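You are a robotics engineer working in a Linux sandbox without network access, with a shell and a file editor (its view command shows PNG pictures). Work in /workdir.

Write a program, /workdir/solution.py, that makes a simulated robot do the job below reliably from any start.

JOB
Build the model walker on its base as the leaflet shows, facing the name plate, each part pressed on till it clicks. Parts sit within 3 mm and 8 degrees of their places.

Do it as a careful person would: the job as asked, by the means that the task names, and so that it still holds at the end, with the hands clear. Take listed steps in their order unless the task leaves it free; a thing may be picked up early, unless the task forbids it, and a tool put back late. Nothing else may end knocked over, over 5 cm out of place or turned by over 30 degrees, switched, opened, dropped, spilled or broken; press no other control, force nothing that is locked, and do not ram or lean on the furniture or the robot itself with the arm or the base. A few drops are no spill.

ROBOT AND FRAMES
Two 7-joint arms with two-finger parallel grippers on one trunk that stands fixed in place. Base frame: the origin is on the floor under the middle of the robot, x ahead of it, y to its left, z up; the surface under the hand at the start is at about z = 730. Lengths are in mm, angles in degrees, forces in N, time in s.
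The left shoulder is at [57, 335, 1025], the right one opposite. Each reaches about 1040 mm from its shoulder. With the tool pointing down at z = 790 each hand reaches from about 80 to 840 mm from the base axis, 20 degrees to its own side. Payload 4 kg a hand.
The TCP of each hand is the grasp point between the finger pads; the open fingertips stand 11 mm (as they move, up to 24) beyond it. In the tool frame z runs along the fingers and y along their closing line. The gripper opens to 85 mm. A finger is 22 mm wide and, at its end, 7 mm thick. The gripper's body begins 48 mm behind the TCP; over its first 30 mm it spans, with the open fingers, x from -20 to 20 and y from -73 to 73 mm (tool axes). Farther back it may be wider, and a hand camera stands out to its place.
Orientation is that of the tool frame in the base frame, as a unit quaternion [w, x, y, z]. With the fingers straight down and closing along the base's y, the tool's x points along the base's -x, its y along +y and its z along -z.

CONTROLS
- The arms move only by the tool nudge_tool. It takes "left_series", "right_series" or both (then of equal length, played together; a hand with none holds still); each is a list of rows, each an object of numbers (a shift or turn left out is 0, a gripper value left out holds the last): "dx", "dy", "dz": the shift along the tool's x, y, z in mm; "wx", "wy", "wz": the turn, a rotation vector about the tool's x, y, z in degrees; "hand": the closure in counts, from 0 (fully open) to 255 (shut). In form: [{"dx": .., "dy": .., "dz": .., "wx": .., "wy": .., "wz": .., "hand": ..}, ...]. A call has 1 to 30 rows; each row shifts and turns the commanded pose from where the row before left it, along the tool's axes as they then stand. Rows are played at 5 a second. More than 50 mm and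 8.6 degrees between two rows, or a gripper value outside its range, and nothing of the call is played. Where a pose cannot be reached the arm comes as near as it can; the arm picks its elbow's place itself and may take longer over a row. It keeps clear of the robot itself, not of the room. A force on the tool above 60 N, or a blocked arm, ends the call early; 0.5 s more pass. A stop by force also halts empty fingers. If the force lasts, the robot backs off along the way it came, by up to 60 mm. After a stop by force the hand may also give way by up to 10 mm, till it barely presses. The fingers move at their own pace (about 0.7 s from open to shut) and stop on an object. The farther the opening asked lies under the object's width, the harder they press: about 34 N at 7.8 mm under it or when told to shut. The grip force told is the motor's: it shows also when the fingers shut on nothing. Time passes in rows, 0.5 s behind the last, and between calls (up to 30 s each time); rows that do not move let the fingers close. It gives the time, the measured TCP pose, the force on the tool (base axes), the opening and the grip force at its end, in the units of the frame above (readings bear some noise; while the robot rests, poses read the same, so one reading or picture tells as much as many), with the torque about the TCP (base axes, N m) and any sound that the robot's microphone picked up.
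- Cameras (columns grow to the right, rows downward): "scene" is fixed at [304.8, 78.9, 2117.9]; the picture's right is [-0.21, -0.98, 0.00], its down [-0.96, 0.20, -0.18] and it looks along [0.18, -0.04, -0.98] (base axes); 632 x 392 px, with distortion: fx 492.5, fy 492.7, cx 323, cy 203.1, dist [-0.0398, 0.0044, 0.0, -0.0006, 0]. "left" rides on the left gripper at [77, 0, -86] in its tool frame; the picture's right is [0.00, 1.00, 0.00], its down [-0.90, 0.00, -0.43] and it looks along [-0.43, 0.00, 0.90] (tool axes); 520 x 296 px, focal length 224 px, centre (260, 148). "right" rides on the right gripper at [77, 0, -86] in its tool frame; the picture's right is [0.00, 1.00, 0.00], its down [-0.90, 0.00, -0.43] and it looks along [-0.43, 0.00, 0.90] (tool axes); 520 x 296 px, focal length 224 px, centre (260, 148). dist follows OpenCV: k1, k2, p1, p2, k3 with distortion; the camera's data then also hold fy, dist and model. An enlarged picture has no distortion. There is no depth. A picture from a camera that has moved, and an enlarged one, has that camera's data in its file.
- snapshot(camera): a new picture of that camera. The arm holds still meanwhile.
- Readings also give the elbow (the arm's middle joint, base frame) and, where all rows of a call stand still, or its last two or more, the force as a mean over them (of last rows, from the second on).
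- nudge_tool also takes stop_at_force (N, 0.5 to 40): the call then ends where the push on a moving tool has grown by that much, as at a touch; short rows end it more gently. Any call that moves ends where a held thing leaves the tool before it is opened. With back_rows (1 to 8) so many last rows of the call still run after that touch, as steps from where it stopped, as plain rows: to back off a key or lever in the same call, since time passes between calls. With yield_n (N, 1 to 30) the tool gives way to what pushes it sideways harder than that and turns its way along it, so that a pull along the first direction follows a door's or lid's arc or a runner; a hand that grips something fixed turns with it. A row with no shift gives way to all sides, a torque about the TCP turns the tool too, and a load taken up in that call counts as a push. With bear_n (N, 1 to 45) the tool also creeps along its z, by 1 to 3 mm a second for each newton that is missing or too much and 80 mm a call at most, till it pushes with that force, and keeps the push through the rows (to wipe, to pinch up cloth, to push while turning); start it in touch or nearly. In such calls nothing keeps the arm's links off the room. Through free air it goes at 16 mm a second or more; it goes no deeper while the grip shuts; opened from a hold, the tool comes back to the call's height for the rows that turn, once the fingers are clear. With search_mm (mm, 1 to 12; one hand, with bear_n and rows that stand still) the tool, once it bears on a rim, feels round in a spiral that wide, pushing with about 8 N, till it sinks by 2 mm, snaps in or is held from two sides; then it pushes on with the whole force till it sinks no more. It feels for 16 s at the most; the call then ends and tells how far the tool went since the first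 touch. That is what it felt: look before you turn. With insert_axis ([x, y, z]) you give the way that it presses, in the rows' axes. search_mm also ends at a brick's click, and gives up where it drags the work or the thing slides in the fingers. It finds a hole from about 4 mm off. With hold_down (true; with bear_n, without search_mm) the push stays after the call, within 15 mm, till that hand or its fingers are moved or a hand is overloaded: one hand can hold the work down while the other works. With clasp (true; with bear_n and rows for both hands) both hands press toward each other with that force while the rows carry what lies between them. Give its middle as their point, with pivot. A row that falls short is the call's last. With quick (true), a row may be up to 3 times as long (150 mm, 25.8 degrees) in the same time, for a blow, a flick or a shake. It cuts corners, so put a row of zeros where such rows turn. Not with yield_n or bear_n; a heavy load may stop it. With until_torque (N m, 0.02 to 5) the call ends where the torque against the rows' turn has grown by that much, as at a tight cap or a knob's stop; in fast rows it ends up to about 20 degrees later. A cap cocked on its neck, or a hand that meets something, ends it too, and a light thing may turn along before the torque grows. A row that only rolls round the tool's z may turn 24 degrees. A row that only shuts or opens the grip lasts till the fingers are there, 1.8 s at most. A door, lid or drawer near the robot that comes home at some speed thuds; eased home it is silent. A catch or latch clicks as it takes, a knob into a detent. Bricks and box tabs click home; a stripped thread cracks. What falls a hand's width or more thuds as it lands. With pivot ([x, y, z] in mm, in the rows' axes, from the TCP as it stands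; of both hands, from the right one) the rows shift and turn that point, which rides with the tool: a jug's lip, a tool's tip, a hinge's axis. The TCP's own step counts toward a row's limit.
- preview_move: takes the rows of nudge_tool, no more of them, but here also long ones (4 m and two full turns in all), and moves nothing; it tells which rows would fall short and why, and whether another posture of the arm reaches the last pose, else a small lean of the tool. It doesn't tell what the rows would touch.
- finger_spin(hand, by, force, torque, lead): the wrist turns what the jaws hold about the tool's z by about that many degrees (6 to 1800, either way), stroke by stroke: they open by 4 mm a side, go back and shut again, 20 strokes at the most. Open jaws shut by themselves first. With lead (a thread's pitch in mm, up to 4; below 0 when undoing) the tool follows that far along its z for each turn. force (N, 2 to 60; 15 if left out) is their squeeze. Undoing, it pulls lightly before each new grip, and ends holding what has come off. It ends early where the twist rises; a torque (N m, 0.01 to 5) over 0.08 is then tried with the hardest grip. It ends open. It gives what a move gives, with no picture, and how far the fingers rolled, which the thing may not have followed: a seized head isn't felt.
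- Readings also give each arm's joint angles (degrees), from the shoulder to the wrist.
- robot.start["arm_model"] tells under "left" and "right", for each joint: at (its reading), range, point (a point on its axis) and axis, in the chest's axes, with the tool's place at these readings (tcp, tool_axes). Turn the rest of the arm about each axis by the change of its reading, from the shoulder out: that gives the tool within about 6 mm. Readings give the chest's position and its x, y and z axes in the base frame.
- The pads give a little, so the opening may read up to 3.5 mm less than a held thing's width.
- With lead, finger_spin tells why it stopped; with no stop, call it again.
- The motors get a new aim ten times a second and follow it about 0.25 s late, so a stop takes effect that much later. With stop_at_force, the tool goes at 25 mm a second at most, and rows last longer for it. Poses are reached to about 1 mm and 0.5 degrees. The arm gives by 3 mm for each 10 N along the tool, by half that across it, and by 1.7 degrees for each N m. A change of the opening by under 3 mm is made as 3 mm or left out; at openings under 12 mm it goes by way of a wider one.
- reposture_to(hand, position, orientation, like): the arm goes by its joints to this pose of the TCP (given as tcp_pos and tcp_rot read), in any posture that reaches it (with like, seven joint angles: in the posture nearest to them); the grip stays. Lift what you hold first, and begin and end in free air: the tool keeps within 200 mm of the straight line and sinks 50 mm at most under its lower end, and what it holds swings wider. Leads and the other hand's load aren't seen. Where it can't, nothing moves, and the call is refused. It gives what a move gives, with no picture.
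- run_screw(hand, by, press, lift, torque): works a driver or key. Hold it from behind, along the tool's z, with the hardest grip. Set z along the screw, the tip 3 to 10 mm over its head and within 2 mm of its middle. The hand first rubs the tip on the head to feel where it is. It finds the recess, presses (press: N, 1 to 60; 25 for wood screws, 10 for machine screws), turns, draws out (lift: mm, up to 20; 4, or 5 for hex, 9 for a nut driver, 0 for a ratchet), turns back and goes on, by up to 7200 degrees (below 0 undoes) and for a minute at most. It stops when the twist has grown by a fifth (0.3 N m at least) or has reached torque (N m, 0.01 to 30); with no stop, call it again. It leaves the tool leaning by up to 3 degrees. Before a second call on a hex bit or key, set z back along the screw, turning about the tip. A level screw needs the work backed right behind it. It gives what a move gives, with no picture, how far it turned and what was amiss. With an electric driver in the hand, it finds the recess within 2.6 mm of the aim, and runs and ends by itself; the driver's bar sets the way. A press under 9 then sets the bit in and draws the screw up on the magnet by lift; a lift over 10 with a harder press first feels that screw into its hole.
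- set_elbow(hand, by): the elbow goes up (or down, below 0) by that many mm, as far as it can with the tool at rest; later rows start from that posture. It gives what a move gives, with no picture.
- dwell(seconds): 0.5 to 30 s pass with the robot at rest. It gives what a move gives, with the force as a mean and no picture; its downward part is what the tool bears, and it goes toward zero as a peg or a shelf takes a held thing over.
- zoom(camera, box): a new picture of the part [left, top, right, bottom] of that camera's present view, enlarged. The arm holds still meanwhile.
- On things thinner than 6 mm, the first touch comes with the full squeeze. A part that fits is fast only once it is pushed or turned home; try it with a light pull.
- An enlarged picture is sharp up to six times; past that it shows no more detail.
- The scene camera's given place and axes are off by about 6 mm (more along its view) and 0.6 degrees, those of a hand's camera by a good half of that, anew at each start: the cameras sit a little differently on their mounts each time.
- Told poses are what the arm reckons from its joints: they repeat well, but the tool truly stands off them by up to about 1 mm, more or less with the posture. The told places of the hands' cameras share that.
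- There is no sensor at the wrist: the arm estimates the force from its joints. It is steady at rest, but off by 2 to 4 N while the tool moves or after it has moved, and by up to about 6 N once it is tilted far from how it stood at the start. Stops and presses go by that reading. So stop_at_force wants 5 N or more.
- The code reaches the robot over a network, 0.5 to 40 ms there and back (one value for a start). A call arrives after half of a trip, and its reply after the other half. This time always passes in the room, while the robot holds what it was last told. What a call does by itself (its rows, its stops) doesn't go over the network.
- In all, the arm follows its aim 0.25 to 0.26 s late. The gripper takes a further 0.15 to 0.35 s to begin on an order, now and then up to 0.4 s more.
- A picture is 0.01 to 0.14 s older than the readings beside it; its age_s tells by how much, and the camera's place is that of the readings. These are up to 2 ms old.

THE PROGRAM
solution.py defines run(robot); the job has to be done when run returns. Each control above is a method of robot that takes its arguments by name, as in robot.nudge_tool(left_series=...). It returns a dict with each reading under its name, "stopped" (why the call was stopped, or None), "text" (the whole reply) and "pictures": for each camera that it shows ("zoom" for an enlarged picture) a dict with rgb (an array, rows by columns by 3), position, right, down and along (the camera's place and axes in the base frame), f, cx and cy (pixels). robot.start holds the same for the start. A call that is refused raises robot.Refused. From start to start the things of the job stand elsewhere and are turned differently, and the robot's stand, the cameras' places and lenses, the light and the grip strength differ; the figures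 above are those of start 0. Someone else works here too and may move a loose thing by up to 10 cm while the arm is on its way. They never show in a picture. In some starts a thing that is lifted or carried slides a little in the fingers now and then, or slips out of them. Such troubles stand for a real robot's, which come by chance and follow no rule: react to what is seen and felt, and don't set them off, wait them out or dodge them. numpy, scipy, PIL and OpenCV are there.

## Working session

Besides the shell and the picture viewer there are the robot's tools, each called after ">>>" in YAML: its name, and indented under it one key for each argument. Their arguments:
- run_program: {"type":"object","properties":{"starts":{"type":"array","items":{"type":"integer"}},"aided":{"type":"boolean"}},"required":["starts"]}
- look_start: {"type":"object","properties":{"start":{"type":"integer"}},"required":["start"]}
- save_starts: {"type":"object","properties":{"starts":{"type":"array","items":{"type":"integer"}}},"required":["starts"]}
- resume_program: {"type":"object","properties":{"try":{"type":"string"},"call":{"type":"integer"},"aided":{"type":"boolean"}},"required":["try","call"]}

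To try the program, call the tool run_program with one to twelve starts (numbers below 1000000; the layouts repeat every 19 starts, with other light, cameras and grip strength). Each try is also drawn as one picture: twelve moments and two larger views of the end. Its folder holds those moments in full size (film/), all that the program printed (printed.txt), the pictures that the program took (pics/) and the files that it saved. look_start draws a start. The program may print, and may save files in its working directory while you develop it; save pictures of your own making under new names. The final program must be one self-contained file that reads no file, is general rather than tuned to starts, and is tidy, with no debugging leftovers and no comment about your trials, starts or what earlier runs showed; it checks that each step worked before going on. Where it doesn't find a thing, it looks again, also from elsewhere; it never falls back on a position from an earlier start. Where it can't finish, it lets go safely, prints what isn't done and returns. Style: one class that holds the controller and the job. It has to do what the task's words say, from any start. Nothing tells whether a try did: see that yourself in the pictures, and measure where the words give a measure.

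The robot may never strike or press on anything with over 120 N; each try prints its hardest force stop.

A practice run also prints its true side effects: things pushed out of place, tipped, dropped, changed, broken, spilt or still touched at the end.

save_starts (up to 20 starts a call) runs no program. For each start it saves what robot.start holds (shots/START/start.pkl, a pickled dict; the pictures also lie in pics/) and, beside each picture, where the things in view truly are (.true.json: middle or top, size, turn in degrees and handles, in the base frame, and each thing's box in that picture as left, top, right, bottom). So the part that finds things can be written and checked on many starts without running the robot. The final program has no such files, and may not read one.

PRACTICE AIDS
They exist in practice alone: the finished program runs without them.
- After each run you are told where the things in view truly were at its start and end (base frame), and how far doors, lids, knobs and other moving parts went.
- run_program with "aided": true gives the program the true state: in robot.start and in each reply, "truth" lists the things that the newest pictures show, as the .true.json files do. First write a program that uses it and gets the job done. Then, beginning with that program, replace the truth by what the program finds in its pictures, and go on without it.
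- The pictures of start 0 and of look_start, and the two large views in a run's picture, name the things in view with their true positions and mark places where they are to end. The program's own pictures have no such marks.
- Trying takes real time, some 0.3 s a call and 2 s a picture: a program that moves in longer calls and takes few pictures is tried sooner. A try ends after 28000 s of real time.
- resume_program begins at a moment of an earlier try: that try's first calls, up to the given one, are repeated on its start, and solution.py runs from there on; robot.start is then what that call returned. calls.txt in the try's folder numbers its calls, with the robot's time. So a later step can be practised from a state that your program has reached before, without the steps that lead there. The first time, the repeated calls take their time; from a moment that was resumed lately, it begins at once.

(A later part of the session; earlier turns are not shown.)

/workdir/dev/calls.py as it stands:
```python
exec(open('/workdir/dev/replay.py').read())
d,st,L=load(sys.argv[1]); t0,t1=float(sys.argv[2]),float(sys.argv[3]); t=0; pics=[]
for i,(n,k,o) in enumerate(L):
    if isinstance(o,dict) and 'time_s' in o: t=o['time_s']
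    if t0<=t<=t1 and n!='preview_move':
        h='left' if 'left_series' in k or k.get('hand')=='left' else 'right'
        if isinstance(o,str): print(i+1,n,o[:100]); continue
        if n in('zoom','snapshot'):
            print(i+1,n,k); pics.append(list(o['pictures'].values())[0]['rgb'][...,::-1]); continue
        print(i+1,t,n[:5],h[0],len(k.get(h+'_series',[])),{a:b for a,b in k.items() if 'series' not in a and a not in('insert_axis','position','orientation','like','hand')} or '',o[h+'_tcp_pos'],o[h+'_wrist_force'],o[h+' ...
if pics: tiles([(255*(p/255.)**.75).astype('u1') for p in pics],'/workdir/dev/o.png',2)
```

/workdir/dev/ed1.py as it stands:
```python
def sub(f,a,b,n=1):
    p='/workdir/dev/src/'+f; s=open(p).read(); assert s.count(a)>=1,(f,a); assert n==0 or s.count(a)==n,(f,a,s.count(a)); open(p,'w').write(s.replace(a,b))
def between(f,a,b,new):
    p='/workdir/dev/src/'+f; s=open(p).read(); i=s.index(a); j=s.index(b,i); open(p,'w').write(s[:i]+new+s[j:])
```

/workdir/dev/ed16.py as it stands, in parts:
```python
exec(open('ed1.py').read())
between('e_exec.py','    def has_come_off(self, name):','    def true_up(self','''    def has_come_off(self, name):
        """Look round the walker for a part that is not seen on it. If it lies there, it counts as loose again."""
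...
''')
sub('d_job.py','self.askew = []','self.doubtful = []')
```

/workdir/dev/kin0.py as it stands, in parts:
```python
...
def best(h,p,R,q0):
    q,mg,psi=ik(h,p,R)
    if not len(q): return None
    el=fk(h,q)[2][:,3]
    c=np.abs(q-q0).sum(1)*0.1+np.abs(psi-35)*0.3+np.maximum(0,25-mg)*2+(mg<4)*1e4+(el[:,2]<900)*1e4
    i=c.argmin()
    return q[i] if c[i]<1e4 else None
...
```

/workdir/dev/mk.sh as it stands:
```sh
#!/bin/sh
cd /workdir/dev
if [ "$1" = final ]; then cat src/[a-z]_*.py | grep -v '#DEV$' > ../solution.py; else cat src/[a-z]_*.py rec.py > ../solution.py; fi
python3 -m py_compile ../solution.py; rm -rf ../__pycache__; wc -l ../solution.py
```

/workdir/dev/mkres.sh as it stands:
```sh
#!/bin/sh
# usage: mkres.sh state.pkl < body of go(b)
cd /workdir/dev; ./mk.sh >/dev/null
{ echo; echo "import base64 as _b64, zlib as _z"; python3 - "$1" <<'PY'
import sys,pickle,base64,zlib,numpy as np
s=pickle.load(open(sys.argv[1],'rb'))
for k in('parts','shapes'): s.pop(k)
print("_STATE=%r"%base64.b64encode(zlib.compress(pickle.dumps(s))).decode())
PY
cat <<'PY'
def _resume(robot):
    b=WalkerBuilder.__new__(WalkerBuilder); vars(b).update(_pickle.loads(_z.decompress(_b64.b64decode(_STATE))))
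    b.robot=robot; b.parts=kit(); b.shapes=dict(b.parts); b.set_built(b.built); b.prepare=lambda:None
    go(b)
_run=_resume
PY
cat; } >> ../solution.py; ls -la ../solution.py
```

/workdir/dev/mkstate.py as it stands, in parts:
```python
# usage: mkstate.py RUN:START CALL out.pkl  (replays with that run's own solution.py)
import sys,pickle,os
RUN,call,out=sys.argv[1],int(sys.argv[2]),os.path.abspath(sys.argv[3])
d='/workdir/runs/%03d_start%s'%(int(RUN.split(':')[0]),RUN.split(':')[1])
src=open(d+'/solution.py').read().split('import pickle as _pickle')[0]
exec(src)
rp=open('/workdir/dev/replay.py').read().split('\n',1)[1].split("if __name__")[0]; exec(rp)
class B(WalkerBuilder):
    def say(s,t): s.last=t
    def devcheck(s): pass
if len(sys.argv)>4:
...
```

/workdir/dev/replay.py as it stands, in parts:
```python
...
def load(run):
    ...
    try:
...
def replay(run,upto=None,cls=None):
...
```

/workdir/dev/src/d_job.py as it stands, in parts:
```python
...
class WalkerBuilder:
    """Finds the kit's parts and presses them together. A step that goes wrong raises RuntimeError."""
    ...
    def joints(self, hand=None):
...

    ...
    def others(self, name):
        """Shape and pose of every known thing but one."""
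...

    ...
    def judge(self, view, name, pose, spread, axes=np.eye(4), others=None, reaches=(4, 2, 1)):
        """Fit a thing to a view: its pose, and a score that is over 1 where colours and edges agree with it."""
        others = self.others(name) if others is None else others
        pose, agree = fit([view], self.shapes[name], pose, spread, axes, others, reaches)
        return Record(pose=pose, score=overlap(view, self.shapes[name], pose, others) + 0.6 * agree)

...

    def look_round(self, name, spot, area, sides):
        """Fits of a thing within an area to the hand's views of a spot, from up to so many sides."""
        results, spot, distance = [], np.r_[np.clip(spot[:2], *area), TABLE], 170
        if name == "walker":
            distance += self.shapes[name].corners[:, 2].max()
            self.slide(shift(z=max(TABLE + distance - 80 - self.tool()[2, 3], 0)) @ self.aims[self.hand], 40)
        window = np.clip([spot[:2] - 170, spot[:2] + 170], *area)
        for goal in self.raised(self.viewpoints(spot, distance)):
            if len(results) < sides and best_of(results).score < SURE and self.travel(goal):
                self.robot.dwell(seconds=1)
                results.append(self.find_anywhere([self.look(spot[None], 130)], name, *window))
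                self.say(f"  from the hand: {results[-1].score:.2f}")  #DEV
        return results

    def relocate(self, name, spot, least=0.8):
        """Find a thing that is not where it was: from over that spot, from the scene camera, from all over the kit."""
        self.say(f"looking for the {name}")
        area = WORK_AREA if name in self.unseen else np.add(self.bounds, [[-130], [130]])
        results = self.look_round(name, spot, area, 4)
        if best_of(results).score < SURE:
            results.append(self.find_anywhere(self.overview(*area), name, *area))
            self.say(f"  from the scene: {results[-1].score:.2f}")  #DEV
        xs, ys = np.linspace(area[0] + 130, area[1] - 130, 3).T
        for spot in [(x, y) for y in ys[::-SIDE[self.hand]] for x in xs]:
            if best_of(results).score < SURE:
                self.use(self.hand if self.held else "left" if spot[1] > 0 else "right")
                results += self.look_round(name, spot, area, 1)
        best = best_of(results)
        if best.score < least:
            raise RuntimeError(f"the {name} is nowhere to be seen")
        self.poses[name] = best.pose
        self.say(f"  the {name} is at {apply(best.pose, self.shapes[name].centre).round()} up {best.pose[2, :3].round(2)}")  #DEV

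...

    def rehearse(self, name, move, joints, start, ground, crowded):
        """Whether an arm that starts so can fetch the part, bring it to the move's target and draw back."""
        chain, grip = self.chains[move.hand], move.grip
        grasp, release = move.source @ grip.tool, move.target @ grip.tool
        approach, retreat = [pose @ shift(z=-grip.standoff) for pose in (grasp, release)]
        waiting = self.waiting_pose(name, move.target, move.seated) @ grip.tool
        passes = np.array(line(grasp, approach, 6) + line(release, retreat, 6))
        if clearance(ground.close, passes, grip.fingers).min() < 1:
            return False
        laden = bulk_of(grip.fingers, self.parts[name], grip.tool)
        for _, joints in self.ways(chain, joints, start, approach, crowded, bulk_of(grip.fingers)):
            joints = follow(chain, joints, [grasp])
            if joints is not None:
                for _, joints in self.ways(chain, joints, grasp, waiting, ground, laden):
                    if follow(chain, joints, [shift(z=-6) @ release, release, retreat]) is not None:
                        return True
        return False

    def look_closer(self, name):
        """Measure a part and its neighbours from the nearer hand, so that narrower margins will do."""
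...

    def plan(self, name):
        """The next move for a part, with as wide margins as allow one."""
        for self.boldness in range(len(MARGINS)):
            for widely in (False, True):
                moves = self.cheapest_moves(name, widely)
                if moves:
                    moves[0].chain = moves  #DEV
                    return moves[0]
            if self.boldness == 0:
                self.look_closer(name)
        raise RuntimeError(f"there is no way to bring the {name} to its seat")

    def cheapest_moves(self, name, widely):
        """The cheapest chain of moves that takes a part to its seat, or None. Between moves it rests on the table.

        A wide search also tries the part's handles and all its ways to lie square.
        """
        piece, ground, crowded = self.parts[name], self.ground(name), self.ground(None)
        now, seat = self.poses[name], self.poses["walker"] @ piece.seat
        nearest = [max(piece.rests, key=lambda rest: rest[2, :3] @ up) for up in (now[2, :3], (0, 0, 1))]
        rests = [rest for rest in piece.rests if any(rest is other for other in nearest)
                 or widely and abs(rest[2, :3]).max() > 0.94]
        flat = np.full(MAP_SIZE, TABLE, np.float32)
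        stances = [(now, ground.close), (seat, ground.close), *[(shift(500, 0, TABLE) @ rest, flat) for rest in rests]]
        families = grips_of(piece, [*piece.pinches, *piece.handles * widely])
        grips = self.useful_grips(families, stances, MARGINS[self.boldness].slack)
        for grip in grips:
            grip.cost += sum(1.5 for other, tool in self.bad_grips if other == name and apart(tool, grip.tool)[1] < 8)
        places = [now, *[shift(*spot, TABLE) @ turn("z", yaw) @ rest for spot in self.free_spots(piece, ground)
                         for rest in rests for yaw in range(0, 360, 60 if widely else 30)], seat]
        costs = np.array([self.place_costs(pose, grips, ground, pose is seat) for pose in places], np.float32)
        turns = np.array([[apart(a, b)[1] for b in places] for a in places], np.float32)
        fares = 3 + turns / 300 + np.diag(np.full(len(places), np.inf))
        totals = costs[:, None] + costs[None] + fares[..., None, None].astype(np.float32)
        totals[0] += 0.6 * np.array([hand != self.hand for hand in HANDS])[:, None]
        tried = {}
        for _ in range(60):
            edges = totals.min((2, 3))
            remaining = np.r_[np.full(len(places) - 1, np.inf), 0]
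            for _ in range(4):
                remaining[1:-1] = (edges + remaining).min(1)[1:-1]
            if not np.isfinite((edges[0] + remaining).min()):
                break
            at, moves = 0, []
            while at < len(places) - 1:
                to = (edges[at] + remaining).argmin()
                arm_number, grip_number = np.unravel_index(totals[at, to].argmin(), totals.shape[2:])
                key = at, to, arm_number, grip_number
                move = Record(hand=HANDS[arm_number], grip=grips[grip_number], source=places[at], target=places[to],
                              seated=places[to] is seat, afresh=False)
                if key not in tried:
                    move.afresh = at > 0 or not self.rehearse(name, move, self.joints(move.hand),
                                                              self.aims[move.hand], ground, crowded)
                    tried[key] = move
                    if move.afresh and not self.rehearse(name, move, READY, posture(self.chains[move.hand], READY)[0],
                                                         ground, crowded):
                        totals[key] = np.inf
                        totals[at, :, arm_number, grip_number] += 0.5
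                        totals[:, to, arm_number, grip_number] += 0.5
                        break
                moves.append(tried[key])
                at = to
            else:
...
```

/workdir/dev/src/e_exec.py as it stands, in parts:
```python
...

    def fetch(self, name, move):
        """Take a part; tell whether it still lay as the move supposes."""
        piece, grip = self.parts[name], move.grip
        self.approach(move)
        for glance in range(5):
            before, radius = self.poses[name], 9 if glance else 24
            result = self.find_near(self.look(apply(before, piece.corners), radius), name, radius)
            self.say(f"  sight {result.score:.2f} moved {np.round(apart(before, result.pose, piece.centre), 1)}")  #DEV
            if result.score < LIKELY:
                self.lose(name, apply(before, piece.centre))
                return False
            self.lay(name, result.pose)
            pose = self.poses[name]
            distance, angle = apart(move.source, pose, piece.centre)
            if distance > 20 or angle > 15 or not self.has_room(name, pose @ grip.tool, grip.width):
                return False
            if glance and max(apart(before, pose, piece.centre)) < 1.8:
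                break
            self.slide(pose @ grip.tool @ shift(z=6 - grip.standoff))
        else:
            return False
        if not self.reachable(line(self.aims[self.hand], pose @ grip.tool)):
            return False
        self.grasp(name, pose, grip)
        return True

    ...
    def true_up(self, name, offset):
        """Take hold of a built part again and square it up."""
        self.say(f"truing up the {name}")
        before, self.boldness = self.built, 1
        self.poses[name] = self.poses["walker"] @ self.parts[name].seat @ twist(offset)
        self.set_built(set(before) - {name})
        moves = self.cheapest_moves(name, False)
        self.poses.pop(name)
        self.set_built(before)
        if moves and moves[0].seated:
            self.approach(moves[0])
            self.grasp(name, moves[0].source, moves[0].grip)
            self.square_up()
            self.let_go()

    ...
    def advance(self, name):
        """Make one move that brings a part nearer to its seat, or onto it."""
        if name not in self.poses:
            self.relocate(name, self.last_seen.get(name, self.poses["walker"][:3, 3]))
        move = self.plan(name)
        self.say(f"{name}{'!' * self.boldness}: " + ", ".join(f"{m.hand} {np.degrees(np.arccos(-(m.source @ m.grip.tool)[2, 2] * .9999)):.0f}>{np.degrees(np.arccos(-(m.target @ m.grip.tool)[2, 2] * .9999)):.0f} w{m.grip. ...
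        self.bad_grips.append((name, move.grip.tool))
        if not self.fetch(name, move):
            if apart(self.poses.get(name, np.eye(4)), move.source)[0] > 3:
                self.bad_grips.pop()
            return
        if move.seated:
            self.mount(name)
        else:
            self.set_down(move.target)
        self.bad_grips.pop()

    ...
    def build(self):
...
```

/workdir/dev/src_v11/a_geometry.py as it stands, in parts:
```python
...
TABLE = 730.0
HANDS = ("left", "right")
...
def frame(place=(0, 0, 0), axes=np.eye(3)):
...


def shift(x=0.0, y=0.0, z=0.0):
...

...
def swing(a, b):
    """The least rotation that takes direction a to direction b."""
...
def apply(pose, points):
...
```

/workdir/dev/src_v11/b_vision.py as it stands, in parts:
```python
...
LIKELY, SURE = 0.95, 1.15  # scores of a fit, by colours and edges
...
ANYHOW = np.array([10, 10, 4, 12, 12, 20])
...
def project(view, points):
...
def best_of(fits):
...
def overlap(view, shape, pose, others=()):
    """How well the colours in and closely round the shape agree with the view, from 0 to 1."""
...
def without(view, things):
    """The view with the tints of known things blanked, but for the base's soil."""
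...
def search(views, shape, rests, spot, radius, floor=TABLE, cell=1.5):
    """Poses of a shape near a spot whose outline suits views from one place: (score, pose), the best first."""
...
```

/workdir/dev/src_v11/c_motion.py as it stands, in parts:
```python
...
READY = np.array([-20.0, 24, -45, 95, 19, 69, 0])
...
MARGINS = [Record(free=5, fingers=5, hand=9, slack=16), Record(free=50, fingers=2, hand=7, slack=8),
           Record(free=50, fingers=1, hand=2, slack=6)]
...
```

```bash
cd /workdir/dev; sed -n '/^def rests_of/,/^def /p' src/a_geometry.py; cat common.py | head; cat > t40.py <<'E'
exec(open('/workdir/dev/replay.py').read())
import time,pickle
V=[]
class B(WalkerBuilder):
    def say(s,t): pass
    def devcheck(s): pass
    def find_anywhere(s,views,name,low,high):
        r=WalkerBuilder.find_anywhere(s,views,name,low,high)
        if s.reading['time_s']>240: V.append((views,r,dict(s.poses)))
        return r
b=replay('040:4011',215,B)
pickle.dump((V,{k:v for k,v in vars(b).items() if k!='robot'}),open('prop4011.pkl','wb')); print(len(V),[round(v[1].score,2) for v in V])
E
OMP_NUM_THREADS=1 python3 t40.py
```

```text
def rests_of(corners, centre):
    """The ways a shape lies stably on a level top at z = 0, with its centre over the origin."""
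    found = []
    for up in -ConvexHull(corners).equations[:, :3]:
        pose = swing(up, (0, 0, 1)) @ frame(-centre)
        points = apply(pose, corners)
        low = points[:, 2].min()
        foot = cv2.convexHull(points[points[:, 2] < low + 0.4, :2].astype(np.float32))
        found.append((cv2.pointPolygonTest(foot, (0, 0), True), shift(z=-low) @ pose))
    rests = []
    for margin, pose in sorted(found, key=lambda item: -item[0]):
        if margin > 0.5 and all(pose[2, :3] @ other[2, :3] < 0.985 for other in rests):
            rests.append(pose)
    return rests


def part(bodies, seat=(0, 0, 0), parents=(), pinches=(), beside=(), handles=(), laid=(0, 0, 1), hover=(0, 0, 16),
import time,pickle,glob,json,sys,os
exec(''.join(open(f).read() for f in sorted(glob.glob('/workdir/dev/src/[a-z]_*.py'))))
np.set_printoptions(precision=2,suppress=True,linewidth=170)
TN=dict(zip(['model base','bent model leg','straight model leg','model hip block','model torso','claw arm','lamp arm','model head'],['base','bent leg','straight leg','hip','torso','claw arm','lamp arm','head']))
def truthposes(things,K):
    out={}
    for t in things:
        if t['name'] in TN:
            n=TN[t['name']]; T=turn('z',t['yaw']+(180 if t['tilt']>90 else 0))@turn('y',-t['tilt']); V=np.vstack([b.corners for b in K[n].bodies])
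            T[:3,3]=np.array(t['centre'])-T[:3,:3]@((V.min(0)+V.max(0))/2); out[n]=T
end
12 [np.float64(0.89), np.float64(0.97), np.float64(1.0), np.float64(0.99), np.float64(1.01), np.float64(0.5), np.float64(0.69), np.float64(0.7), np.float64(0.93), np.float64(1.06), np.float64(0.91), 0.0]
```

```bash
cd /workdir/dev; cat > t41.py <<'E'
exec(open('/workdir/dev/replay.py').read())
V,S=pickle.load(open('prop4011.pkl','rb'))
b=WalkerBuilder.__new__(WalkerBuilder); vars(b).update(S); b.say=lambda t:None
name='straight leg'; sh=b.shapes[name]; b.poses.pop(name,None)
def leans_of(corners,centre,n):
    i=np.arange(n)+.5; z=1-2*i/n; a=i*2.39996
    out=[]
    for up in np.c_[np.sqrt(1-z*z)*np.cos(a),np.sqrt(1-z*z)*np.sin(a),z]:
        pose=swing(up,(0,0,1))@frame(-centre); out.append(shift(z=-apply(pose,corners)[:,2].min())@pose)
    return out
Vb=np.vstack([x.corners for x in sh.bodies]); mid=(Vb.min(0)+Vb.max(0))/2
for n in (70,120):
  L=leans_of(sh.corners,sh.centre,n)
  for k,(views,r,poses) in enumerate(V):
    if r.score<0.6: continue
    t=time.time(); spot=apply(r.pose,sh.centre)
    view=min(views,key=lambda view: abs(project(view, spot) / view.size - 0.5).max())
    f=search([without(view,b.others(name))],sh,L,spot[:2],20); t1=time.time()-t
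    R=[b.judge(view,name,g,ANYHOW,reaches=(7,4,2,1)) for _,g in f[:20]]; q=best_of(R); i=[x is q for x in R].index(True)
    print(n,k,'level %.2f'%r.score,'lean %.2f'%q.score,'rank',i,apply(q.pose,mid).round(),q.pose[2,:3].round(2),'low %.1f'%(apply(q.pose,sh.corners)[:,2].min()-TABLE),np.sort([x.score for x in R])[::-1][1:5].round(2),'%.1f %.1f s'%(t1,time.time()-t))
E
OMP_NUM_THREADS=1 python3 t41.py
```

```text
70 0 level 0.89 lean 1.31 rank 3 [520. 120. 770.] [0.11 0.86 0.49] low 0.8 [1.31 1.31 1.31 1.16] 18.9 20.8 s
70 1 level 0.97 lean 1.28 rank 13 [520. 119. 770.] [0.11 0.86 0.5 ] low 1.3 [1.28 1.28 1.23 1.17] 13.4 14.4 s
70 2 level 1.00 lean 1.28 rank 8 [521. 119. 771.] [0.14 0.86 0.5 ] low 1.9 [1.25 1.25 1.23 1.23] 16.4 18.5 s
70 3 level 0.99 lean 1.35 rank 5 [520. 120. 769.] [0.13 0.86 0.49] low 0.3 [1.35 1.35 1.35 1.35] 19.7 21.7 s
70 4 level 1.01 lean 1.33 rank 17 [519. 119. 773.] [0.11 0.87 0.49] low 4.5 [1.33 1.32 1.32 1.32] 18.7 20.3 s
70 6 level 0.69 lean 0.77 rank 7 [524. 447. 752.] [ 0.4  -0.92 -0.07] low 0.1 [0.77 0.77 0.76 0.75] 19.5 21.3 s
70 7 level 0.70 lean 0.77 rank 10 [874. 144. 768.] [-0.47  0.67 -0.57] low 3.9 [0.73 0.72 0.72 0.71] 25.2 27.0 s
70 8 level 0.93 lean 1.25 rank 17 [486. 133. 765.] [ 0.75 -0.59  0.3 ] low 1.4 [1.19 1.1  1.07 1.05] 15.8 16.7 s
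70 9 level 1.06 lean 1.32 rank 1 [520. 120. 771.] [0.12 0.87 0.48] low 2.4 [1.31 1.27 1.27 1.26] 15.7 17.4 s
70 10 level 0.91 lean 0.97 rank 11 [851.  89. 756.] [-0.1   0.99  0.04] low 2.1 [0.92 0.84 0.82 0.82] 15.6 17.3 s
120 0 level 0.89 lean 1.32 rank 4 [520. 120. 770.] [0.11 0.86 0.49] low 0.8 [1.32 1.32 1.31 1.31] 31.7 33.6 s
120 1 level 0.97 lean 1.28 rank 12 [520. 119. 770.] [0.11 0.86 0.5 ] low 1.1 [1.28 1.28 1.28 1.28] 35.2 37.4 s
120 2 level 1.00 lean 1.28 rank 5 [521. 119. 773.] [0.13 0.85 0.51] low 3.3 [1.28 1.26 1.25 1.25] 34.5 36.4 s
120 3 level 0.99 lean 1.35 rank 10 [520. 120. 769.] [0.13 0.86 0.49] low 0.3 [1.35 1.35 1.35 1.35] 31.0 32.9 s
120 4 level 1.01 lean 1.33 rank 0 [519. 119. 773.] [0.12 0.87 0.49] low 4.1 [1.32 1.32 1.32 1.32] 33.8 35.7 s
120 6 level 0.69 lean 0.83 rank 4 [531. 430. 769.] [ 0.52 -0.4   0.76] low -5.3 [0.83 0.8  0.8  0.78] 33.8 35.8 s
120 7 level 0.70 lean 0.78 rank 10 [824. 171. 775.] [ 0.36  0.31 -0.88] low 5.4 [0.76 0.73 0.72 0.72] 41.9 43.9 s
120 8 level 0.93 lean 1.25 rank 18 [502. 143. 774.] [ 0.3  -0.6   0.74] low -1.2 [1.2  1.17 1.12 1.11] 34.3 35.7 s
120 9 level 1.06 lean 1.32 rank 3 [520. 120. 771.] [0.12 0.87 0.48] low 2.3 [1.31 1.31 1.31 1.3 ] 31.0 32.8 s
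120 10 level 0.91 lean 0.95 rank 9 [845.  95. 748.] [-0.16 -0.82 -0.55] low 0.2 [0.9  0.89 0.86 0.86] 37.6 39.0 s
```

```bash
cd /workdir/dev; cp -r src src_v12; cat > ed17.py <<'E'
exec(open('ed1.py').read())
sub('a_geometry.py','''def part(bodies,''','''def leans_of(shape, count=70):
    """Ways all round for a shape to touch a level top at z = 0, stable or not, with its centre over the origin."""
    heights, angles = np.linspace(1, -1, 2 * count + 1)[1::2], np.pi * (3 - np.sqrt(5)) * np.arange(count)
    ups = np.c_[np.sqrt(1 - heights[:, None] ** 2) * np.c_[np.cos(angles), np.sin(angles)], heights]
    poses = [swing(up, (0, 0, 1)) @ frame(-shape.centre) for up in ups]
    return [shift(z=-apply(pose, shape.corners)[:, 2].min()) @ pose for pose in poses]


def part(bodies,''')
sub('d_job.py','''        return Record(pose=pose, score=overlap(view, self.shapes[name], pose, others) + 0.6 * agree)''',
'''        return Record(pose=pose, score=overlap(view, self.shapes[name], pose, others) + 0.6 * agree, view=view)''')
sub('d_job.py','''    def look_round(self, name, spot, area, sides):''','''    def find_propped(self, name, results):
        """The best of these fits. If that is only rough, the part may lean on something, so all slants are tried."""
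        rough, shape, others = best_of(results), self.shapes[name], self.others(name)
        if name == "walker" or not 0.8 < rough.score < SURE:
            return rough
        views = [result.view for result in results if result.score > 0.8]
        found = search([without(rough.view, others)], shape, leans_of(shape), apply(rough.pose, shape.centre)[:2], 20)
        fits = [self.judge(rough.view, name, guess, ANYHOW, reaches=(7, 4, 2, 1)) for _, guess in found[:24]]
        self.say(f"  propped: {np.sort([r.score for r in fits])[::-1][:4].round(2)}")  #DEV
        return max([rough, *fits],
                   key=lambda result: result.score + sum(overlap(view, shape, result.pose, others) for view in views))

    def look_round(self, name, spot, area, sides):''')
sub('d_job.py','''        xs, ys = np.linspace(area[0] + 130''','''        results.append(self.find_propped(name, results))
        xs, ys = np.linspace(area[0] + 130''')
sub('d_job.py','''        best = best_of(results)
        if best.score < least:''','''        best = self.find_propped(name, results)
        if best.score < least:''')
between('d_job.py','    def plan(self, name):','        piece, ground, crowded','''    def plan(self, name):
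        """The next move for a part, with as wide margins as allow one. If it is hemmed in, a neighbour is shifted."""
        for self.boldness in range(len(MARGINS)):
            moves = self.cheapest_moves(name) or self.cheapest_moves(name, widely=True)
            if moves:
                moves[0].chain = moves  #DEV
                return moves[0]
            if self.boldness == 0:
                self.look_closer(name)
        for neighbour in self.neighbours(name):
            for self.boldness in range(len(MARGINS)):
                moves = self.cheapest_moves(neighbour, widely=True, straight=False)
                if moves:
                    moves[0].chain = moves  #DEV
                    return moves[0]
        raise RuntimeError(f"there is no way to bring the {name} to its seat")

    def neighbours(self, name):
        """The loose parts within a finger's room of this one, the nearest first."""
        shells = {other: apply(pose, self.shapes[other].shell) for other, pose in self.poses.items()}
        tree = KDTree(shells.pop(name))
        gaps = {other: tree.query(shell)[0].min() for other, shell in shells.items() if other != "walker"}
        return sorted((other for other in gaps if gaps[other] < 45), key=gaps.get)

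    def cheapest_moves(self, name, widely=False, straight=True):
        """The cheapest chain of moves that takes a part to its seat, or None. Between moves it rests on the table.

        A wide search also tries the part's handles and all its ways to lie square. Only with straight may the
        first move be the last.
        """
''')
sub('d_job.py','''        totals = costs[:, None]''','''        fares[0, -1] += 0 if straight else np.inf
        totals = costs[:, None]''')
sub('d_job.py','''move = Record(hand=HANDS[arm_number], grip=grips[grip_number], source=places[at], target=places[to],
                              seated=places[to] is seat, afresh=False)''','''move = Record(name=name, hand=HANDS[arm_number], grip=grips[grip_number], source=places[at],
                              target=places[to], seated=places[to] is seat, afresh=False)''')
sub('d_job.py','def rehearse(self, name, move,','def rehearse(self, move,')
sub('d_job.py','        chain, grip = self.chains[move.hand], move.grip\n','        name, chain, grip = move.name, self.chains[move.hand], move.grip\n')
sub('d_job.py','''self.rehearse(name, move, self.joints(move.hand),
                                                              self.aims[move.hand], ground, crowded)''','''self.rehearse(move, self.joints(move.hand), self.aims[move.hand],
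                                                              ground, crowded)''')
sub('d_job.py','self.rehearse(name, move, READY','self.rehearse(move, READY')
sub('e_exec.py','self.cheapest_moves(name, False)','self.cheapest_moves(name)')
sub('e_exec.py','''        move = self.plan(name)
''','''        move = self.plan(name)
        name = move.name
''')
sub('e_exec.py','self.fetch(name, move)','self.fetch(move)')
sub('e_exec.py','def fetch(self, name, move)','def fetch(self, move)')
sub('e_exec.py','        piece, grip = self.parts[name], move.grip\n','        name, piece, grip = move.name, self.parts[move.name], move.grip\n')
E
python3 ed17.py; head -22 src/a_geometry.py; grep -n "^MARGINS" -A4 src/*.py
```

```text
"""Build the model walker on its base: legs, hip, torso, arms and head, each pressed on till it clicks.

The parts are known by their shapes. They are found in the pictures by their outlines and then measured
by fitting their edges. A planner picks hand and grip, and sets a part down in between where no single
grip suits both the way it lies and its seat. Poses are 4 x 4 matrices, in mm; angles are in degrees.
"""
from types import SimpleNamespace as Record

import cv2
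import numpy as np
from numpy.linalg import inv, norm
from scipy.spatial import ConvexHull
from scipy.spatial.transform import Rotation

TABLE = 730.0
HANDS = ("left", "right")
LEGS = ("bent leg", "straight leg")


# ---------------------------------------------------------------- poses

def unit(v):
src/c_motion.py:15:MARGINS = [Record(free=5, fingers=5, hand=9, slack=16), Record(free=50, fingers=2, hand=7, slack=8),
src/c_motion.py-16-           Record(free=50, fingers=1, hand=2, slack=6)]
src/c_motion.py-17-
src/c_motion.py-18-
src/c_motion.py-19-def fingertip(gap):
```

```bash
cd /workdir/dev; sed -i 's/^from scipy.spatial import ConvexHull$/from scipy.spatial import ConvexHull, KDTree/' src/a_geometry.py; cat > t42.py <<'E'
exec(open('/workdir/dev/replay.py').read())
V,S=pickle.load(open('prop4011.pkl','rb'))
b=WalkerBuilder.__new__(WalkerBuilder); vars(b).update(S); b.say=print
name='straight leg'; sh=b.shapes[name]; b.poses.pop(name,None)
Vb=np.vstack([x.corners for x in sh.bodies]); mid=(Vb.min(0)+Vb.max(0))/2
R=[b.find_anywhere(v,name,*np.add(b.bounds,[[-130],[130]])) if len(v)>1 else Record(**vars(r),view=v[0]) for v,r,_ in V[:5]]
t=time.time(); q=b.find_propped(name,R); print(q.score,apply(q.pose,mid),q.pose[2,:3],time.time()-t)
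b.look_closer=lambda n:None
for pose in (q.pose,V[9][1].pose):
    b.poses[name]=pose; t=time.time(); print('neighbours',b.neighbours(name))
    try:
        m=b.plan(name); print(m.name,b.boldness,[(x.hand,x.grip.width,round(np.degrees(np.arccos(-(x.source@x.grip.tool)[2,2]))),x.target[:3,3].round()) for x in m.chain],time.time()-t)
    except RuntimeError as e: print(e,time.time()-t)
E
OMP_NUM_THREADS=1 python3 t42.py
```

```text
  propped: [1.33 1.33 1.33 1.32]
1.3144324654248565 [519.76 118.51 770.19] [0.12 0.87 0.48] 16.35757875442505
neighbours ['torso', 'lamp arm']
straight leg 0 [('right', 17, 32, array([676.,  91., 744.]))] 3.942582607269287
neighbours ['torso', 'lamp arm']
torso 0 [('right', 43.1, 15, array([479., -17., 730.])), ('left', 43.1, 15, array([689.,  71., 830.]))] 25.12162756919861
```

```bash
cd /workdir/dev; OMP_NUM_THREADS=1 python3 mkstate.py 040:4011 156 st4011.pkl relocate; sed -n 154,158p ../runs/040_start4011/calls.txt | cut -c1-120; ./mkres.sh st4011.pkl <<'E'
def go(b):
    b.build()
E
```

```text
stopped
156 trouble: the straight leg slipped out of the fingers ['base', 'bent leg'] None
154 236.3 s preview_move
155 238.3 s nudge_tool
156 239.5 s nudge_tool
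157 239.6 s preview_move
158 244.3 s nudge_tool
-rw-r--r-- 1 agent agent 1757450 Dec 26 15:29 ../solution.py
```

>>> resume_program:
  try: "040_start4011"
  call: 156

```text
start 4011: the program ran to its end; ended at 679 s after 416 calls; force stops 0; side effects: none; picture: runs/041_start4011/film.png
truly, at the start (base frame, mm): model base middle [691.0, 70.0, 741.0], turned 92.0 degrees; bent model leg middle [433.0, -26.0, 740.0], turned 173.0 degrees; straight model leg middle [685.0, 200.0, 740.0], turned 152.0 degrees; model hip block middle [731.0, 310.0, 742.0], turned 115.0 degrees; model torso middle [554.0, 144.0, 755.0], turned 52.0 degrees; claw arm middle [500.0, 276.0, 745.0], turned 76.0 degrees; lamp arm middle [516.0, 62.0, 742.0], turned -3.0 degrees; model head middle [421.0, 54.0, 740.0], turned 45.0 degrees; black piano key middle [477.0, -246.0, 744.0], turned -93.0 degrees; black piano key middle [637.0, -231.0, 744.0], turned -93.0 degrees; black piano key middle [627.0, -273.0, 744.0], turned -86.0 degrees; a piano key middle [459.0, -298.0, 738.0], turned -92.0 degrees; black piano key middle [637.0, -319.0, 744.0], turned -88.0 degrees; d piano key middle [459.0, -350.0, 738.0], turned -89.0 degrees; blue plug middle [546.0, 365.0, 736.0], turned -90.0 degrees; blue patch lead middle [454.0, 386.0, 733.0]
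truly, at the end (base frame, mm): model base middle [690.0, 70.0, 741.0], turned 92.0 degrees; bent model leg middle [704.0, 50.0, 784.0], turned 91.0 degrees; straight model leg middle [680.0, 91.0, 784.0], turned 91.0 degrees; model hip block middle [691.0, 71.0, 827.0], turned 91.0 degrees; model torso middle [687.0, 71.0, 856.0], turned 92.0 degrees; claw arm middle [706.0, 31.0, 843.0], turned 93.0 degrees; lamp arm middle [700.0, 113.0, 843.0], turned 93.0 degrees; model head middle [691.0, 71.0, 883.0], turned 93.0 degrees; f piano key middle [459.0, -454.0, 738.0], turned -92.0 degrees; low c piano key middle [459.0, -506.0, 738.0], turned -87.0 degrees; yellow patch lead middle [454.0, 478.0, 733.0]; high c piano key middle [459.0, -402.0, 738.0], turned -87.0 degrees; blue patch lead middle [454.0, 386.0, 733.0]; white patch lead middle [455.0, 571.0, 733.0]; yellow plug middle [546.0, 457.0, 736.0], turned -90.0 degrees; d piano key middle [459.0, -350.0, 738.0], turned -89.0 degrees
 239.5 s  looking for the straight leg
 432.1 s  trouble: the move was stopped in row 2 (left hand): the force on the tool changed by as much as was 
 609.6 s  trouble: the head has swung round in the fingers
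 679.4 s  the walker is built
```

```bash
cd /workdir/dev; awk '$1>=239 && $1<=330' ../runs/041_start4011/say.txt | cut -c1-150; echo ...; awk '$1>=405 && $1<=465' ../runs/041_start4011/say.txt | cut -c1-150; OMP_NUM_THREADS=1 python3 calls.py 041:4011 424 440 | cut -c1-200
```

```text
 239.5 s  looking for the straight leg
 245.4 s    from the hand: 0.89
 252.8 s    from the hand: 0.96
 259.9 s    from the hand: 1.04
 267.2 s    from the hand: 0.99
 276.5 s    from the scene: 1.00
 276.5 s    propped: [1.28 1.27 1.27 1.27]
 276.5 s    the straight leg is at [518. 129. 763.] up [0.12 0.86 0.5 ]
 276.5 s  straight leg: left 31>30 w17
 313.2 s    sight 1.47 moved [2.5 0.6]
 314.4 s    sight 1.46 moved [1.  0.3]
 317.9 s    gap 16.8 of 17, force 37.1 off [0.1 0.1 0.6 0.  0.1 0. ]
 321.3 s    walker 1.42 changed [-0.  -0.5  0.   0.   0.   0.2]
 321.3 s    held 1.37 1.39 fast changed [-0.4  0.6 -0.3 -0.   0.   0. ]
 324.3 s    held 1.39 1.43 fast changed [ 0.1  0.   0.  -0.   0.  -0. ]
...
 408.0 s    push 8.7/1 7.4/2 6.5/4 6.1/6 5.3/6 4.8/9 4.2/10 3.5/12 -0.0/10 click
 409.7 s    aside [0. 0.] air [-0.5  0.6 10. ] landed [ 0.6 -0.4  0.1]
 409.7 s  the torso is pressed home
 409.7 s    footing 0.77 plate 60 changed [ 0.1 -0.2  0.2]
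 409.7 s    square [-0.1 -1.   0.7] 0.3 force [1.8, -1.5, -2.9]
 411.5 s    square [ 0.2 -0.6  0.4] 0.4 force [0.7, -2.8, 0.7]
 412.2 s    square [0.7 0.2 0.4] 0.5 force [1.7, -2.8, 2.6]
 412.9 s    square [-0.1 -0.1  0.5] 0.3 force [2.7, -3.3, 2.3]
 416.2 s    footing 0.70 plate 60 changed [ 0.   0.1 -0. ]
 416.2 s      torso 0.77 [0.2 0.2 0.1 0.  0.3 0.2] misfit 0.4
 416.2 s  claw arm: left 8>8 w22, left 38>60 w22, left 15>15 w22
 423.3 s    sight 1.47 moved [1.4 4. ]
 424.6 s    sight 1.48 moved [0.1 0.1]
 428.7 s    gap 22.0 of 22, force 36.8 off [ 0.4 -0.1 -0.7  0.1 -0.3  0.1]
 430.3 s    held 1.04 1.17 fast changed [-1.4 -0.1 -0.6  0.  -0.  -0.1]
 432.1 s  trouble: the move was stopped in row 2 (left hand): the force on the tool changed by as much as was asked; the commanded pose now lies on th
 437.6 s  claw arm: left 38>60 w22, left 15>15 w22
 452.4 s    sight 1.48 moved [8.  0.6]
 453.8 s    sight 1.50 moved [1.3 0.5]
 457.2 s    gap 22.0 of 22, force 37.0 off [ 0.1  0.4 -0.3  0.2 -0.2 -0.1]
 462.0 s    held 1.48 1.54 fast changed [ 0.2  0.3  0.2 -0.   0.  -0. ]
154 424.6 nudge l 1  [520.6, 302.4, 793.5] [1.9, -0.7, -1.2] [-0.03, 0.17, 0.2] 38.0  
155 zoom {'camera': 'left', 'box': [173, 66, 396, 194]}
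157 426.6 nudge l 5 {'stop_at_force': 9} [519.9, 299.4, 767.0] [1.2, -1.2, -2.8] [0.11, 0.29, 0.26] 38.0  
158 427.4 nudge l 1  [519.4, 297.1, 768.3] [1.7, -1.1, -2.3] [0.1, 0.3, 0.25] 38.0  
159 428.7 nudge l 1  [519.5, 297.2, 768.4] [2.0, -0.5, -3.0] [0.03, 0.37, 0.27] 22.0  
161 430.3 nudge l 5  [559.9, 206.1, 784.8] [2.0, -1.7, -2.3] [0.11, 0.53, 0.29] 22.0  
162 zoom {'camera': 'left', 'box': [149, 69, 431, 230]}
164 432.1 nudge l 2 {'stop_at_force': 9} [561.9, 208.5, 777.1] [1.4, -0.1, -1.6] [0.03, 0.29, 0.26] 22.0  stopped in row 2 (left hand): the force on the tool changed by as much as was asked; the comma
166 433.6 nudge l 3  [565.4, 198.8, 788.3] [1.6, -1.8, -2.0] [0.11, 0.36, 0.17] 22.0  
167 435.4 nudge l 9 {'stop_at_force': 5} [566.0, 199.0, 777.0] [1.8, 0.9, -1.2] [-0.23, 0.5, 0.29] 22.0  stopped in row 6 (left hand): the force on the tool changed by as much as was asked; the comman
168 436.3 nudge l 1  [566.0, 199.1, 777.0] [2.0, 0.8, -1.4] [-0.22, 0.54, 0.3] 34.0  
169 437.6 nudge l 3  [569.0, 202.3, 809.9] [1.6, -1.2, -0.6] [-0.02, 0.34, 0.27] 34.0  
```

View /workdir/dev/o.png

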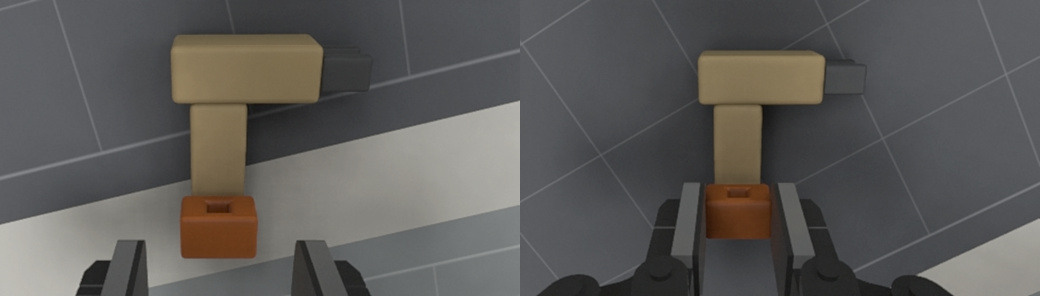

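```bash
cd /workdir/dev; ./mkres.sh st4011.pkl <<'E'
def go(b):
    b.find_propped=lambda name,results: best_of(results)
    b.missing=lambda: [n for n in list(b.parts)[:5] if n not in b.built]
    b.build()
E
awk '$1>=240 && $1<=520' ../runs/040_start4001/say.txt | grep -v "square\|sight" | cut -c1-150 | head -90
```

```text
-rw-r--r-- 1 agent agent 1757580 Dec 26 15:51 ../solution.py
 240.4 s    walker 1.34 changed [ 0.  -0.4 -0.   0.  -0.   0.4]
 240.4 s    held 1.37 1.38 fast changed [ 1.3 -0.1  0.7 -0.   0.   0. ]
 243.1 s    held 1.37 1.38 fast changed [-0.   0.1 -0.  -0.   0.   0. ]
 250.3 s    push 9.4/3 9.4/6 9.1/7 tip
 251.1 s    aside [0. 0.] air [-0.4  0.8  9.6] landed [0.  0.7 9.1]
 257.5 s    push 9.3/2 9.3/5 9.3/7 9.3/9 tip
 258.4 s    aside [ 0.5 -1. ] air [ 1.2 -0.7 11.2] landed [ 1.3 -0.9  9.7]
 268.4 s    push 8.5/1 7.6/4 7.1/5 7.0/7 6.6/9 5.2/9 4.8/10 4.4/12 0.5/9 click
 269.3 s    aside [-1. -1.] air [-1.1 -1.1 10.7] landed [-0.4  0.1  0.6]
 269.3 s  the straight leg is pressed home
 269.3 s    footing 0.77 plate 15 changed [-0.3  0.3 -0. ]
 269.3 s      straight leg 0.72 [ 0.4  0.1 -0.1 -0.8  0.   0.1] misfit 1.3
 272.8 s    footing 0.78 plate 14 changed [ 0.   0.5 -0. ]
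 272.8 s      straight leg 0.70 [ 0.3  0.1  0.1 -0.8 -0.5 -0.1] misfit 1.2
 274.1 s    footing 0.78 plate 16 changed [-0.   0.3  0. ]
 274.1 s      straight leg 0.71 [ 0.2 -0.3 -0.  -1.2 -0.4 -0.4] misfit 1.5
 275.3 s    footing 0.77 plate 18 changed [-0.1  1.2  0. ]
 275.3 s      straight leg 0.73 [ 0.1 -0.1 -0.  -0.8 -0.2 -0.2] misfit 1.1
 281.4 s    footing 0.76 plate 29 changed [-0.4  2.6  1.4]
 281.4 s      straight leg 0.83 [ 0.3 -0.2 -0.  -0.3 -0.1 -1.4] misfit 0.6
 281.4 s      bent leg 0.65 [ 0.1 -1.2  0.1 -0.8 -0.2  2. ] misfit 0.9
 286.8 s    footing 0.82 plate 74 changed [ 0.2  0.4 -0.1]
 286.8 s      straight leg 0.63 [ 0.2 -0.9 -0.4 -1.6 -0.3 -1.6] misfit 1.5
 286.8 s      bent leg 0.64 [ 0.  -0.5  0.3 -1.2 -0.5  1.5] misfit 1.4
 290.5 s    footing 0.72 plate 71 changed [-0.2  0.3  0.1]
 290.5 s      straight leg 0.77 [ 0.2 -0.4 -0.2 -0.5 -0.3 -1.8] misfit 0.8
 290.5 s      bent leg 0.74 [-0.  -0.2 -0.1 -0.6 -1.   1.2] misfit 1.7
 294.5 s    footing 0.76 plate 47 changed [-0.2 -0.2 -0.1]
 294.5 s      straight leg 0.85 [-0.3 -0.5 -0.3 -0.4  0.1 -0.7] misfit 0.4
 294.5 s      bent leg 0.73 [ 0.  -0.4  0.  -0.2 -0.   2.1] misfit 0.8
 298.4 s    footing 0.78 plate 81 changed [ 0.5 -0.1 -0.2]
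 298.4 s      straight leg 0.71 [-0.1 -0.2 -0.4 -0.8  0.2 -0.8] misfit 0.9
 298.4 s      bent leg 0.73 [ 0.1 -0.6  0.3 -0.8  0.1  1.2] misfit 0.6
 298.4 s  hip: right 15>15 w62.2
 316.0 s    gap 62.0 of 62.2, force 43.4 off [-0.3  0.1  0.5  0.3  0.   0.2]
 319.0 s    walker 1.35 changed [-0.3 -0.1 -0.  -0.  -0.   0.6]
 319.0 s    play 0.66 [ 0.3  0.2 -0. ] turned [-0.1  0.4  0.8]
 319.0 s    play 0.76 [0.9 0.3 0.2] turned [-0.3  0.2 -2.2]
 319.0 s    held 1.45 1.47 fast changed [ 1.   0.1  0.8  0.   0.  -0. ]
 322.6 s    held 1.43 1.45 fast changed [-0.  0. -0.  0.  0. -0.]
 331.2 s    push 10.3/2 10.0/3 9.5/5 9.5/7 9.5/9 tip
 332.1 s    aside [0. 0.] air [ 0.   0.1 10.4] landed [1.  0.3 9.5]
 338.0 s    push 9.6/1 9.4/4 9.4/6 tip
 338.7 s    aside [ 0.  -1.5] air [-0.2 -1.8 10.1] landed [ 0.6 -1.5  9.4]
 343.9 s    push 9.4/1 9.4/4 9.5/6 tip
 344.9 s    aside [1.5 0. ] air [1.2 0.6 9.5] landed [ 1.5  0.5 10.1]
 349.8 s    push 9.2/3 9.1/5 9.1/7 tip
 350.5 s    aside [-1.  1.] air [-1.2  1.3  9.9] landed [-1.6  1.4  9.3]
 356.2 s    push 9.2/2 9.1/4 9.1/7 9.1/8 tip
 357.1 s    aside [-2.  -0.5] air [-1.6 -0.4 10.4] landed [-1.4 -0.1  9.1]
 362.9 s    push 9.5/1 9.4/4 9.4/6 9.3/8 tip
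 363.8 s    aside [ 2.  -1.5] air [ 2.4 -1.4 11. ] landed [ 2.6 -1.4  9.3]
 369.1 s    push 9.5/2 9.4/5 9.4/6 tip
 369.8 s    aside [0.5 2. ] air [-0.4  1.8 10.1] landed [0.7 2.4 9.6]
 376.4 s    push 9.5/1 9.4/3 9.4/6 9.3/7 tip
 377.3 s    aside [ 0.5 -1.5] air [ 0.7 -1.7 10.8] landed [ 0.9 -1.   9.4]
 382.9 s    push 9.6/2 9.6/5 9.5/8 9.5/10 tip
 384.6 s    aside [2.  1.5] air [ 2.   1.1 10.5] landed [ 3.8  2.4 10.8]
 389.1 s    walker 1.32 changed [-0.2  0.2 -0.  -0.  -0.  -0.3]
 389.1 s    play 0.67 [1.  0.8 0.1] turned [-0.5 -0.   1.9]
 389.1 s    play 0.76 [0.5 0.1 0.2] turned [ 0.   0.3 -1.4]
 389.1 s    held 1.42 1.43 fast changed [ 0. -0.  0.  0.  0. -0.]
 393.1 s    held 1.45 1.47 fast changed [-0. -0. -0.  0.  0. -0.]
 400.2 s    push 9.6/1 9.5/4 9.5/5 9.4/8 tip
 401.1 s    aside [0. 0.] air [ 0.2  0.2 10.7] landed [0.9 0.7 9.5]
 407.5 s    push 9.2/2 9.2/5 9.1/7 9.1/9 tip
 408.6 s    aside [-1.5 -0.5] air [-1.4 -0.5 10.1] landed [-1.9 -0.6  9.4]
 413.5 s    push 9.6/2 9.4/4 9.4/7 tip
 414.2 s    aside [ 1. -1.] air [ 0.8 -1.1  9.8] landed [ 1.4 -0.7  9.9]
 419.9 s    push 9.5/2 9.4/3 9.2/6 9.2/8 tip
 420.8 s    aside [-0.5  1.5] air [-0.3  0.8 10.7] landed [-0.2  1.1  9.3]
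 426.5 s    push 9.8/1 9.7/4 9.6/6 9.6/8 tip
 428.1 s    aside [2. 1.] air [ 2.1  1.  10.9] landed [ 2.   1.  10.3]
 434.8 s    push 8.8/2 8.7/4 8.5/6 8.3/8 tip
 435.7 s    aside [-2.   1.5] air [-2.1  1.   9.3] landed [-2.1  1.2  9. ]
 440.7 s    push 9.4/2 9.3/4 9.3/6 tip
 441.4 s    aside [-0.5 -2. ] air [-0.4 -2.1 10.1] landed [-0.  -1.9  9.4]
 446.3 s    push 9.5/3 9.5/5 9.7/7 tip
 447.2 s    aside [0.  2.5] air [-0.1  2.5  9.9] landed [ 0.1  2.9 10.1]
 452.4 s    push 9.5/1 9.4/4 9.4/7 tip
 453.2 s    aside [ 2.  -1.5] air [ 1.4 -0.9  9.7] landed [ 1.4 -1.2  9.9]
 455.5 s  trouble: the hip does not go onto its peg
 463.6 s    footing 0.00 plate 0 changed [-0. -0. -0.]
 468.3 s    footing 0.84 plate 72 changed [-0.5  0.5  0.1]
 468.3 s      straight leg 0.66 [ 0.2 -0.9 -0.3 -1.1 -0.2 -1.5] misfit 0.8
 468.3 s      bent leg 0.67 [ 0.2 -0.7  0.3 -1.5 -0.5  2. ] misfit 1.6
 472.1 s    footing 0.71 plate 71 changed [-0.1  0.  -0.1]
 472.1 s      straight leg 0.76 [ 0.2 -0.3 -0.1 -0.3 -0.2 -1.8] misfit 0.7
 472.1 s      bent leg 0.75 [ 0.3 -0.5 -0.1 -1.3 -1.   1.9] misfit 2.0
 475.8 s    footing 0.78 plate 55 changed [0.1 0.  0. ]
```

>>> resume_program:
  try: "040_start4011"
  call: 156

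```text
start 4011: the program ran to its end; ended at 2536 s after 1085 calls; force stops 0; side effects: none; picture: runs/042_start4011/film.png
truly, at the start (base frame, mm): model base middle [691.0, 70.0, 741.0], turned 92.0 degrees; bent model leg middle [433.0, -26.0, 740.0], turned 173.0 degrees; straight model leg middle [685.0, 200.0, 740.0], turned 152.0 degrees; model hip block middle [731.0, 310.0, 742.0], turned 115.0 degrees; model torso middle [554.0, 144.0, 755.0], turned 52.0 degrees; claw arm middle [500.0, 276.0, 745.0], turned 76.0 degrees; lamp arm middle [516.0, 62.0, 742.0], turned -3.0 degrees; model head middle [421.0, 54.0, 740.0], turned 45.0 degrees; black piano key middle [477.0, -246.0, 744.0], turned -93.0 degrees; black piano key middle [637.0, -231.0, 744.0], turned -93.0 degrees; black piano key middle [627.0, -273.0, 744.0], turned -86.0 degrees; a piano key middle [459.0, -298.0, 738.0], turned -92.0 degrees; black piano key middle [637.0, -319.0, 744.0], turned -88.0 degrees; d piano key middle [459.0, -350.0, 738.0], turned -89.0 degrees; blue plug middle [546.0, 365.0, 736.0], turned -90.0 degrees; blue patch lead middle [454.0, 386.0, 733.0]
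truly, at the end (base frame, mm): model base middle [691.0, 70.0, 741.0], turned 92.0 degrees; bent model leg middle [704.0, 50.0, 784.0], turned 92.0 degrees; straight model leg middle [531.0, 319.0, 759.0], turned 21.0 degrees; model hip block middle [731.0, 310.0, 742.0], turned 115.0 degrees; model torso middle [650.0, 166.0, 751.0], turned 58.0 degrees; claw arm middle [495.0, 277.0, 745.0], turned 87.0 degrees; lamp arm middle [617.0, 193.0, 742.0], turned 63.0 degrees; model head middle [421.0, 54.0, 740.0], turned 45.0 degrees; f piano key middle [459.0, -454.0, 738.0], turned -92.0 degrees; low c piano key middle [459.0, -506.0, 738.0], turned -87.0 degrees; yellow patch lead middle [454.0, 478.0, 733.0]; high c piano key middle [459.0, -402.0, 738.0], turned -87.0 degrees; blue patch lead middle [454.0, 386.0, 733.0]; white patch lead middle [455.0, 571.0, 733.0]; yellow plug middle [546.0, 457.0, 736.0], turned -90.0 degrees; d piano key middle [459.0, -350.0, 738.0], turned -89.0 degrees
 239.5 s  looking for the straight leg
 413.2 s  trouble: the torso slipped out of the fingers
 500.7 s  looking for the straight leg
 555.5 s  trouble: the straight leg slipped out of the fingers
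 556.6 s  looking for the straight leg
 657.3 s  trouble: the hand fell short of its pose
 658.5 s  looking for the straight leg
 834.7 s  looking for the straight leg
 986.6 s  looking for the straight leg
1152.1 s  looking for the straight leg
1307.3 s  looking for the straight leg
1459.9 s  looking for the straight leg
1602.9 s  looking for the straight leg
1767.5 s  looking for the straight leg
1918.5 s  looking for the straight leg
2081.4 s  looking for the straight leg
2220.3 s  looking for the straight leg
2385.4 s  looking for the straight leg
2536.2 s  not done: the straight leg is not on, the hip is not on, the torso is not on
```

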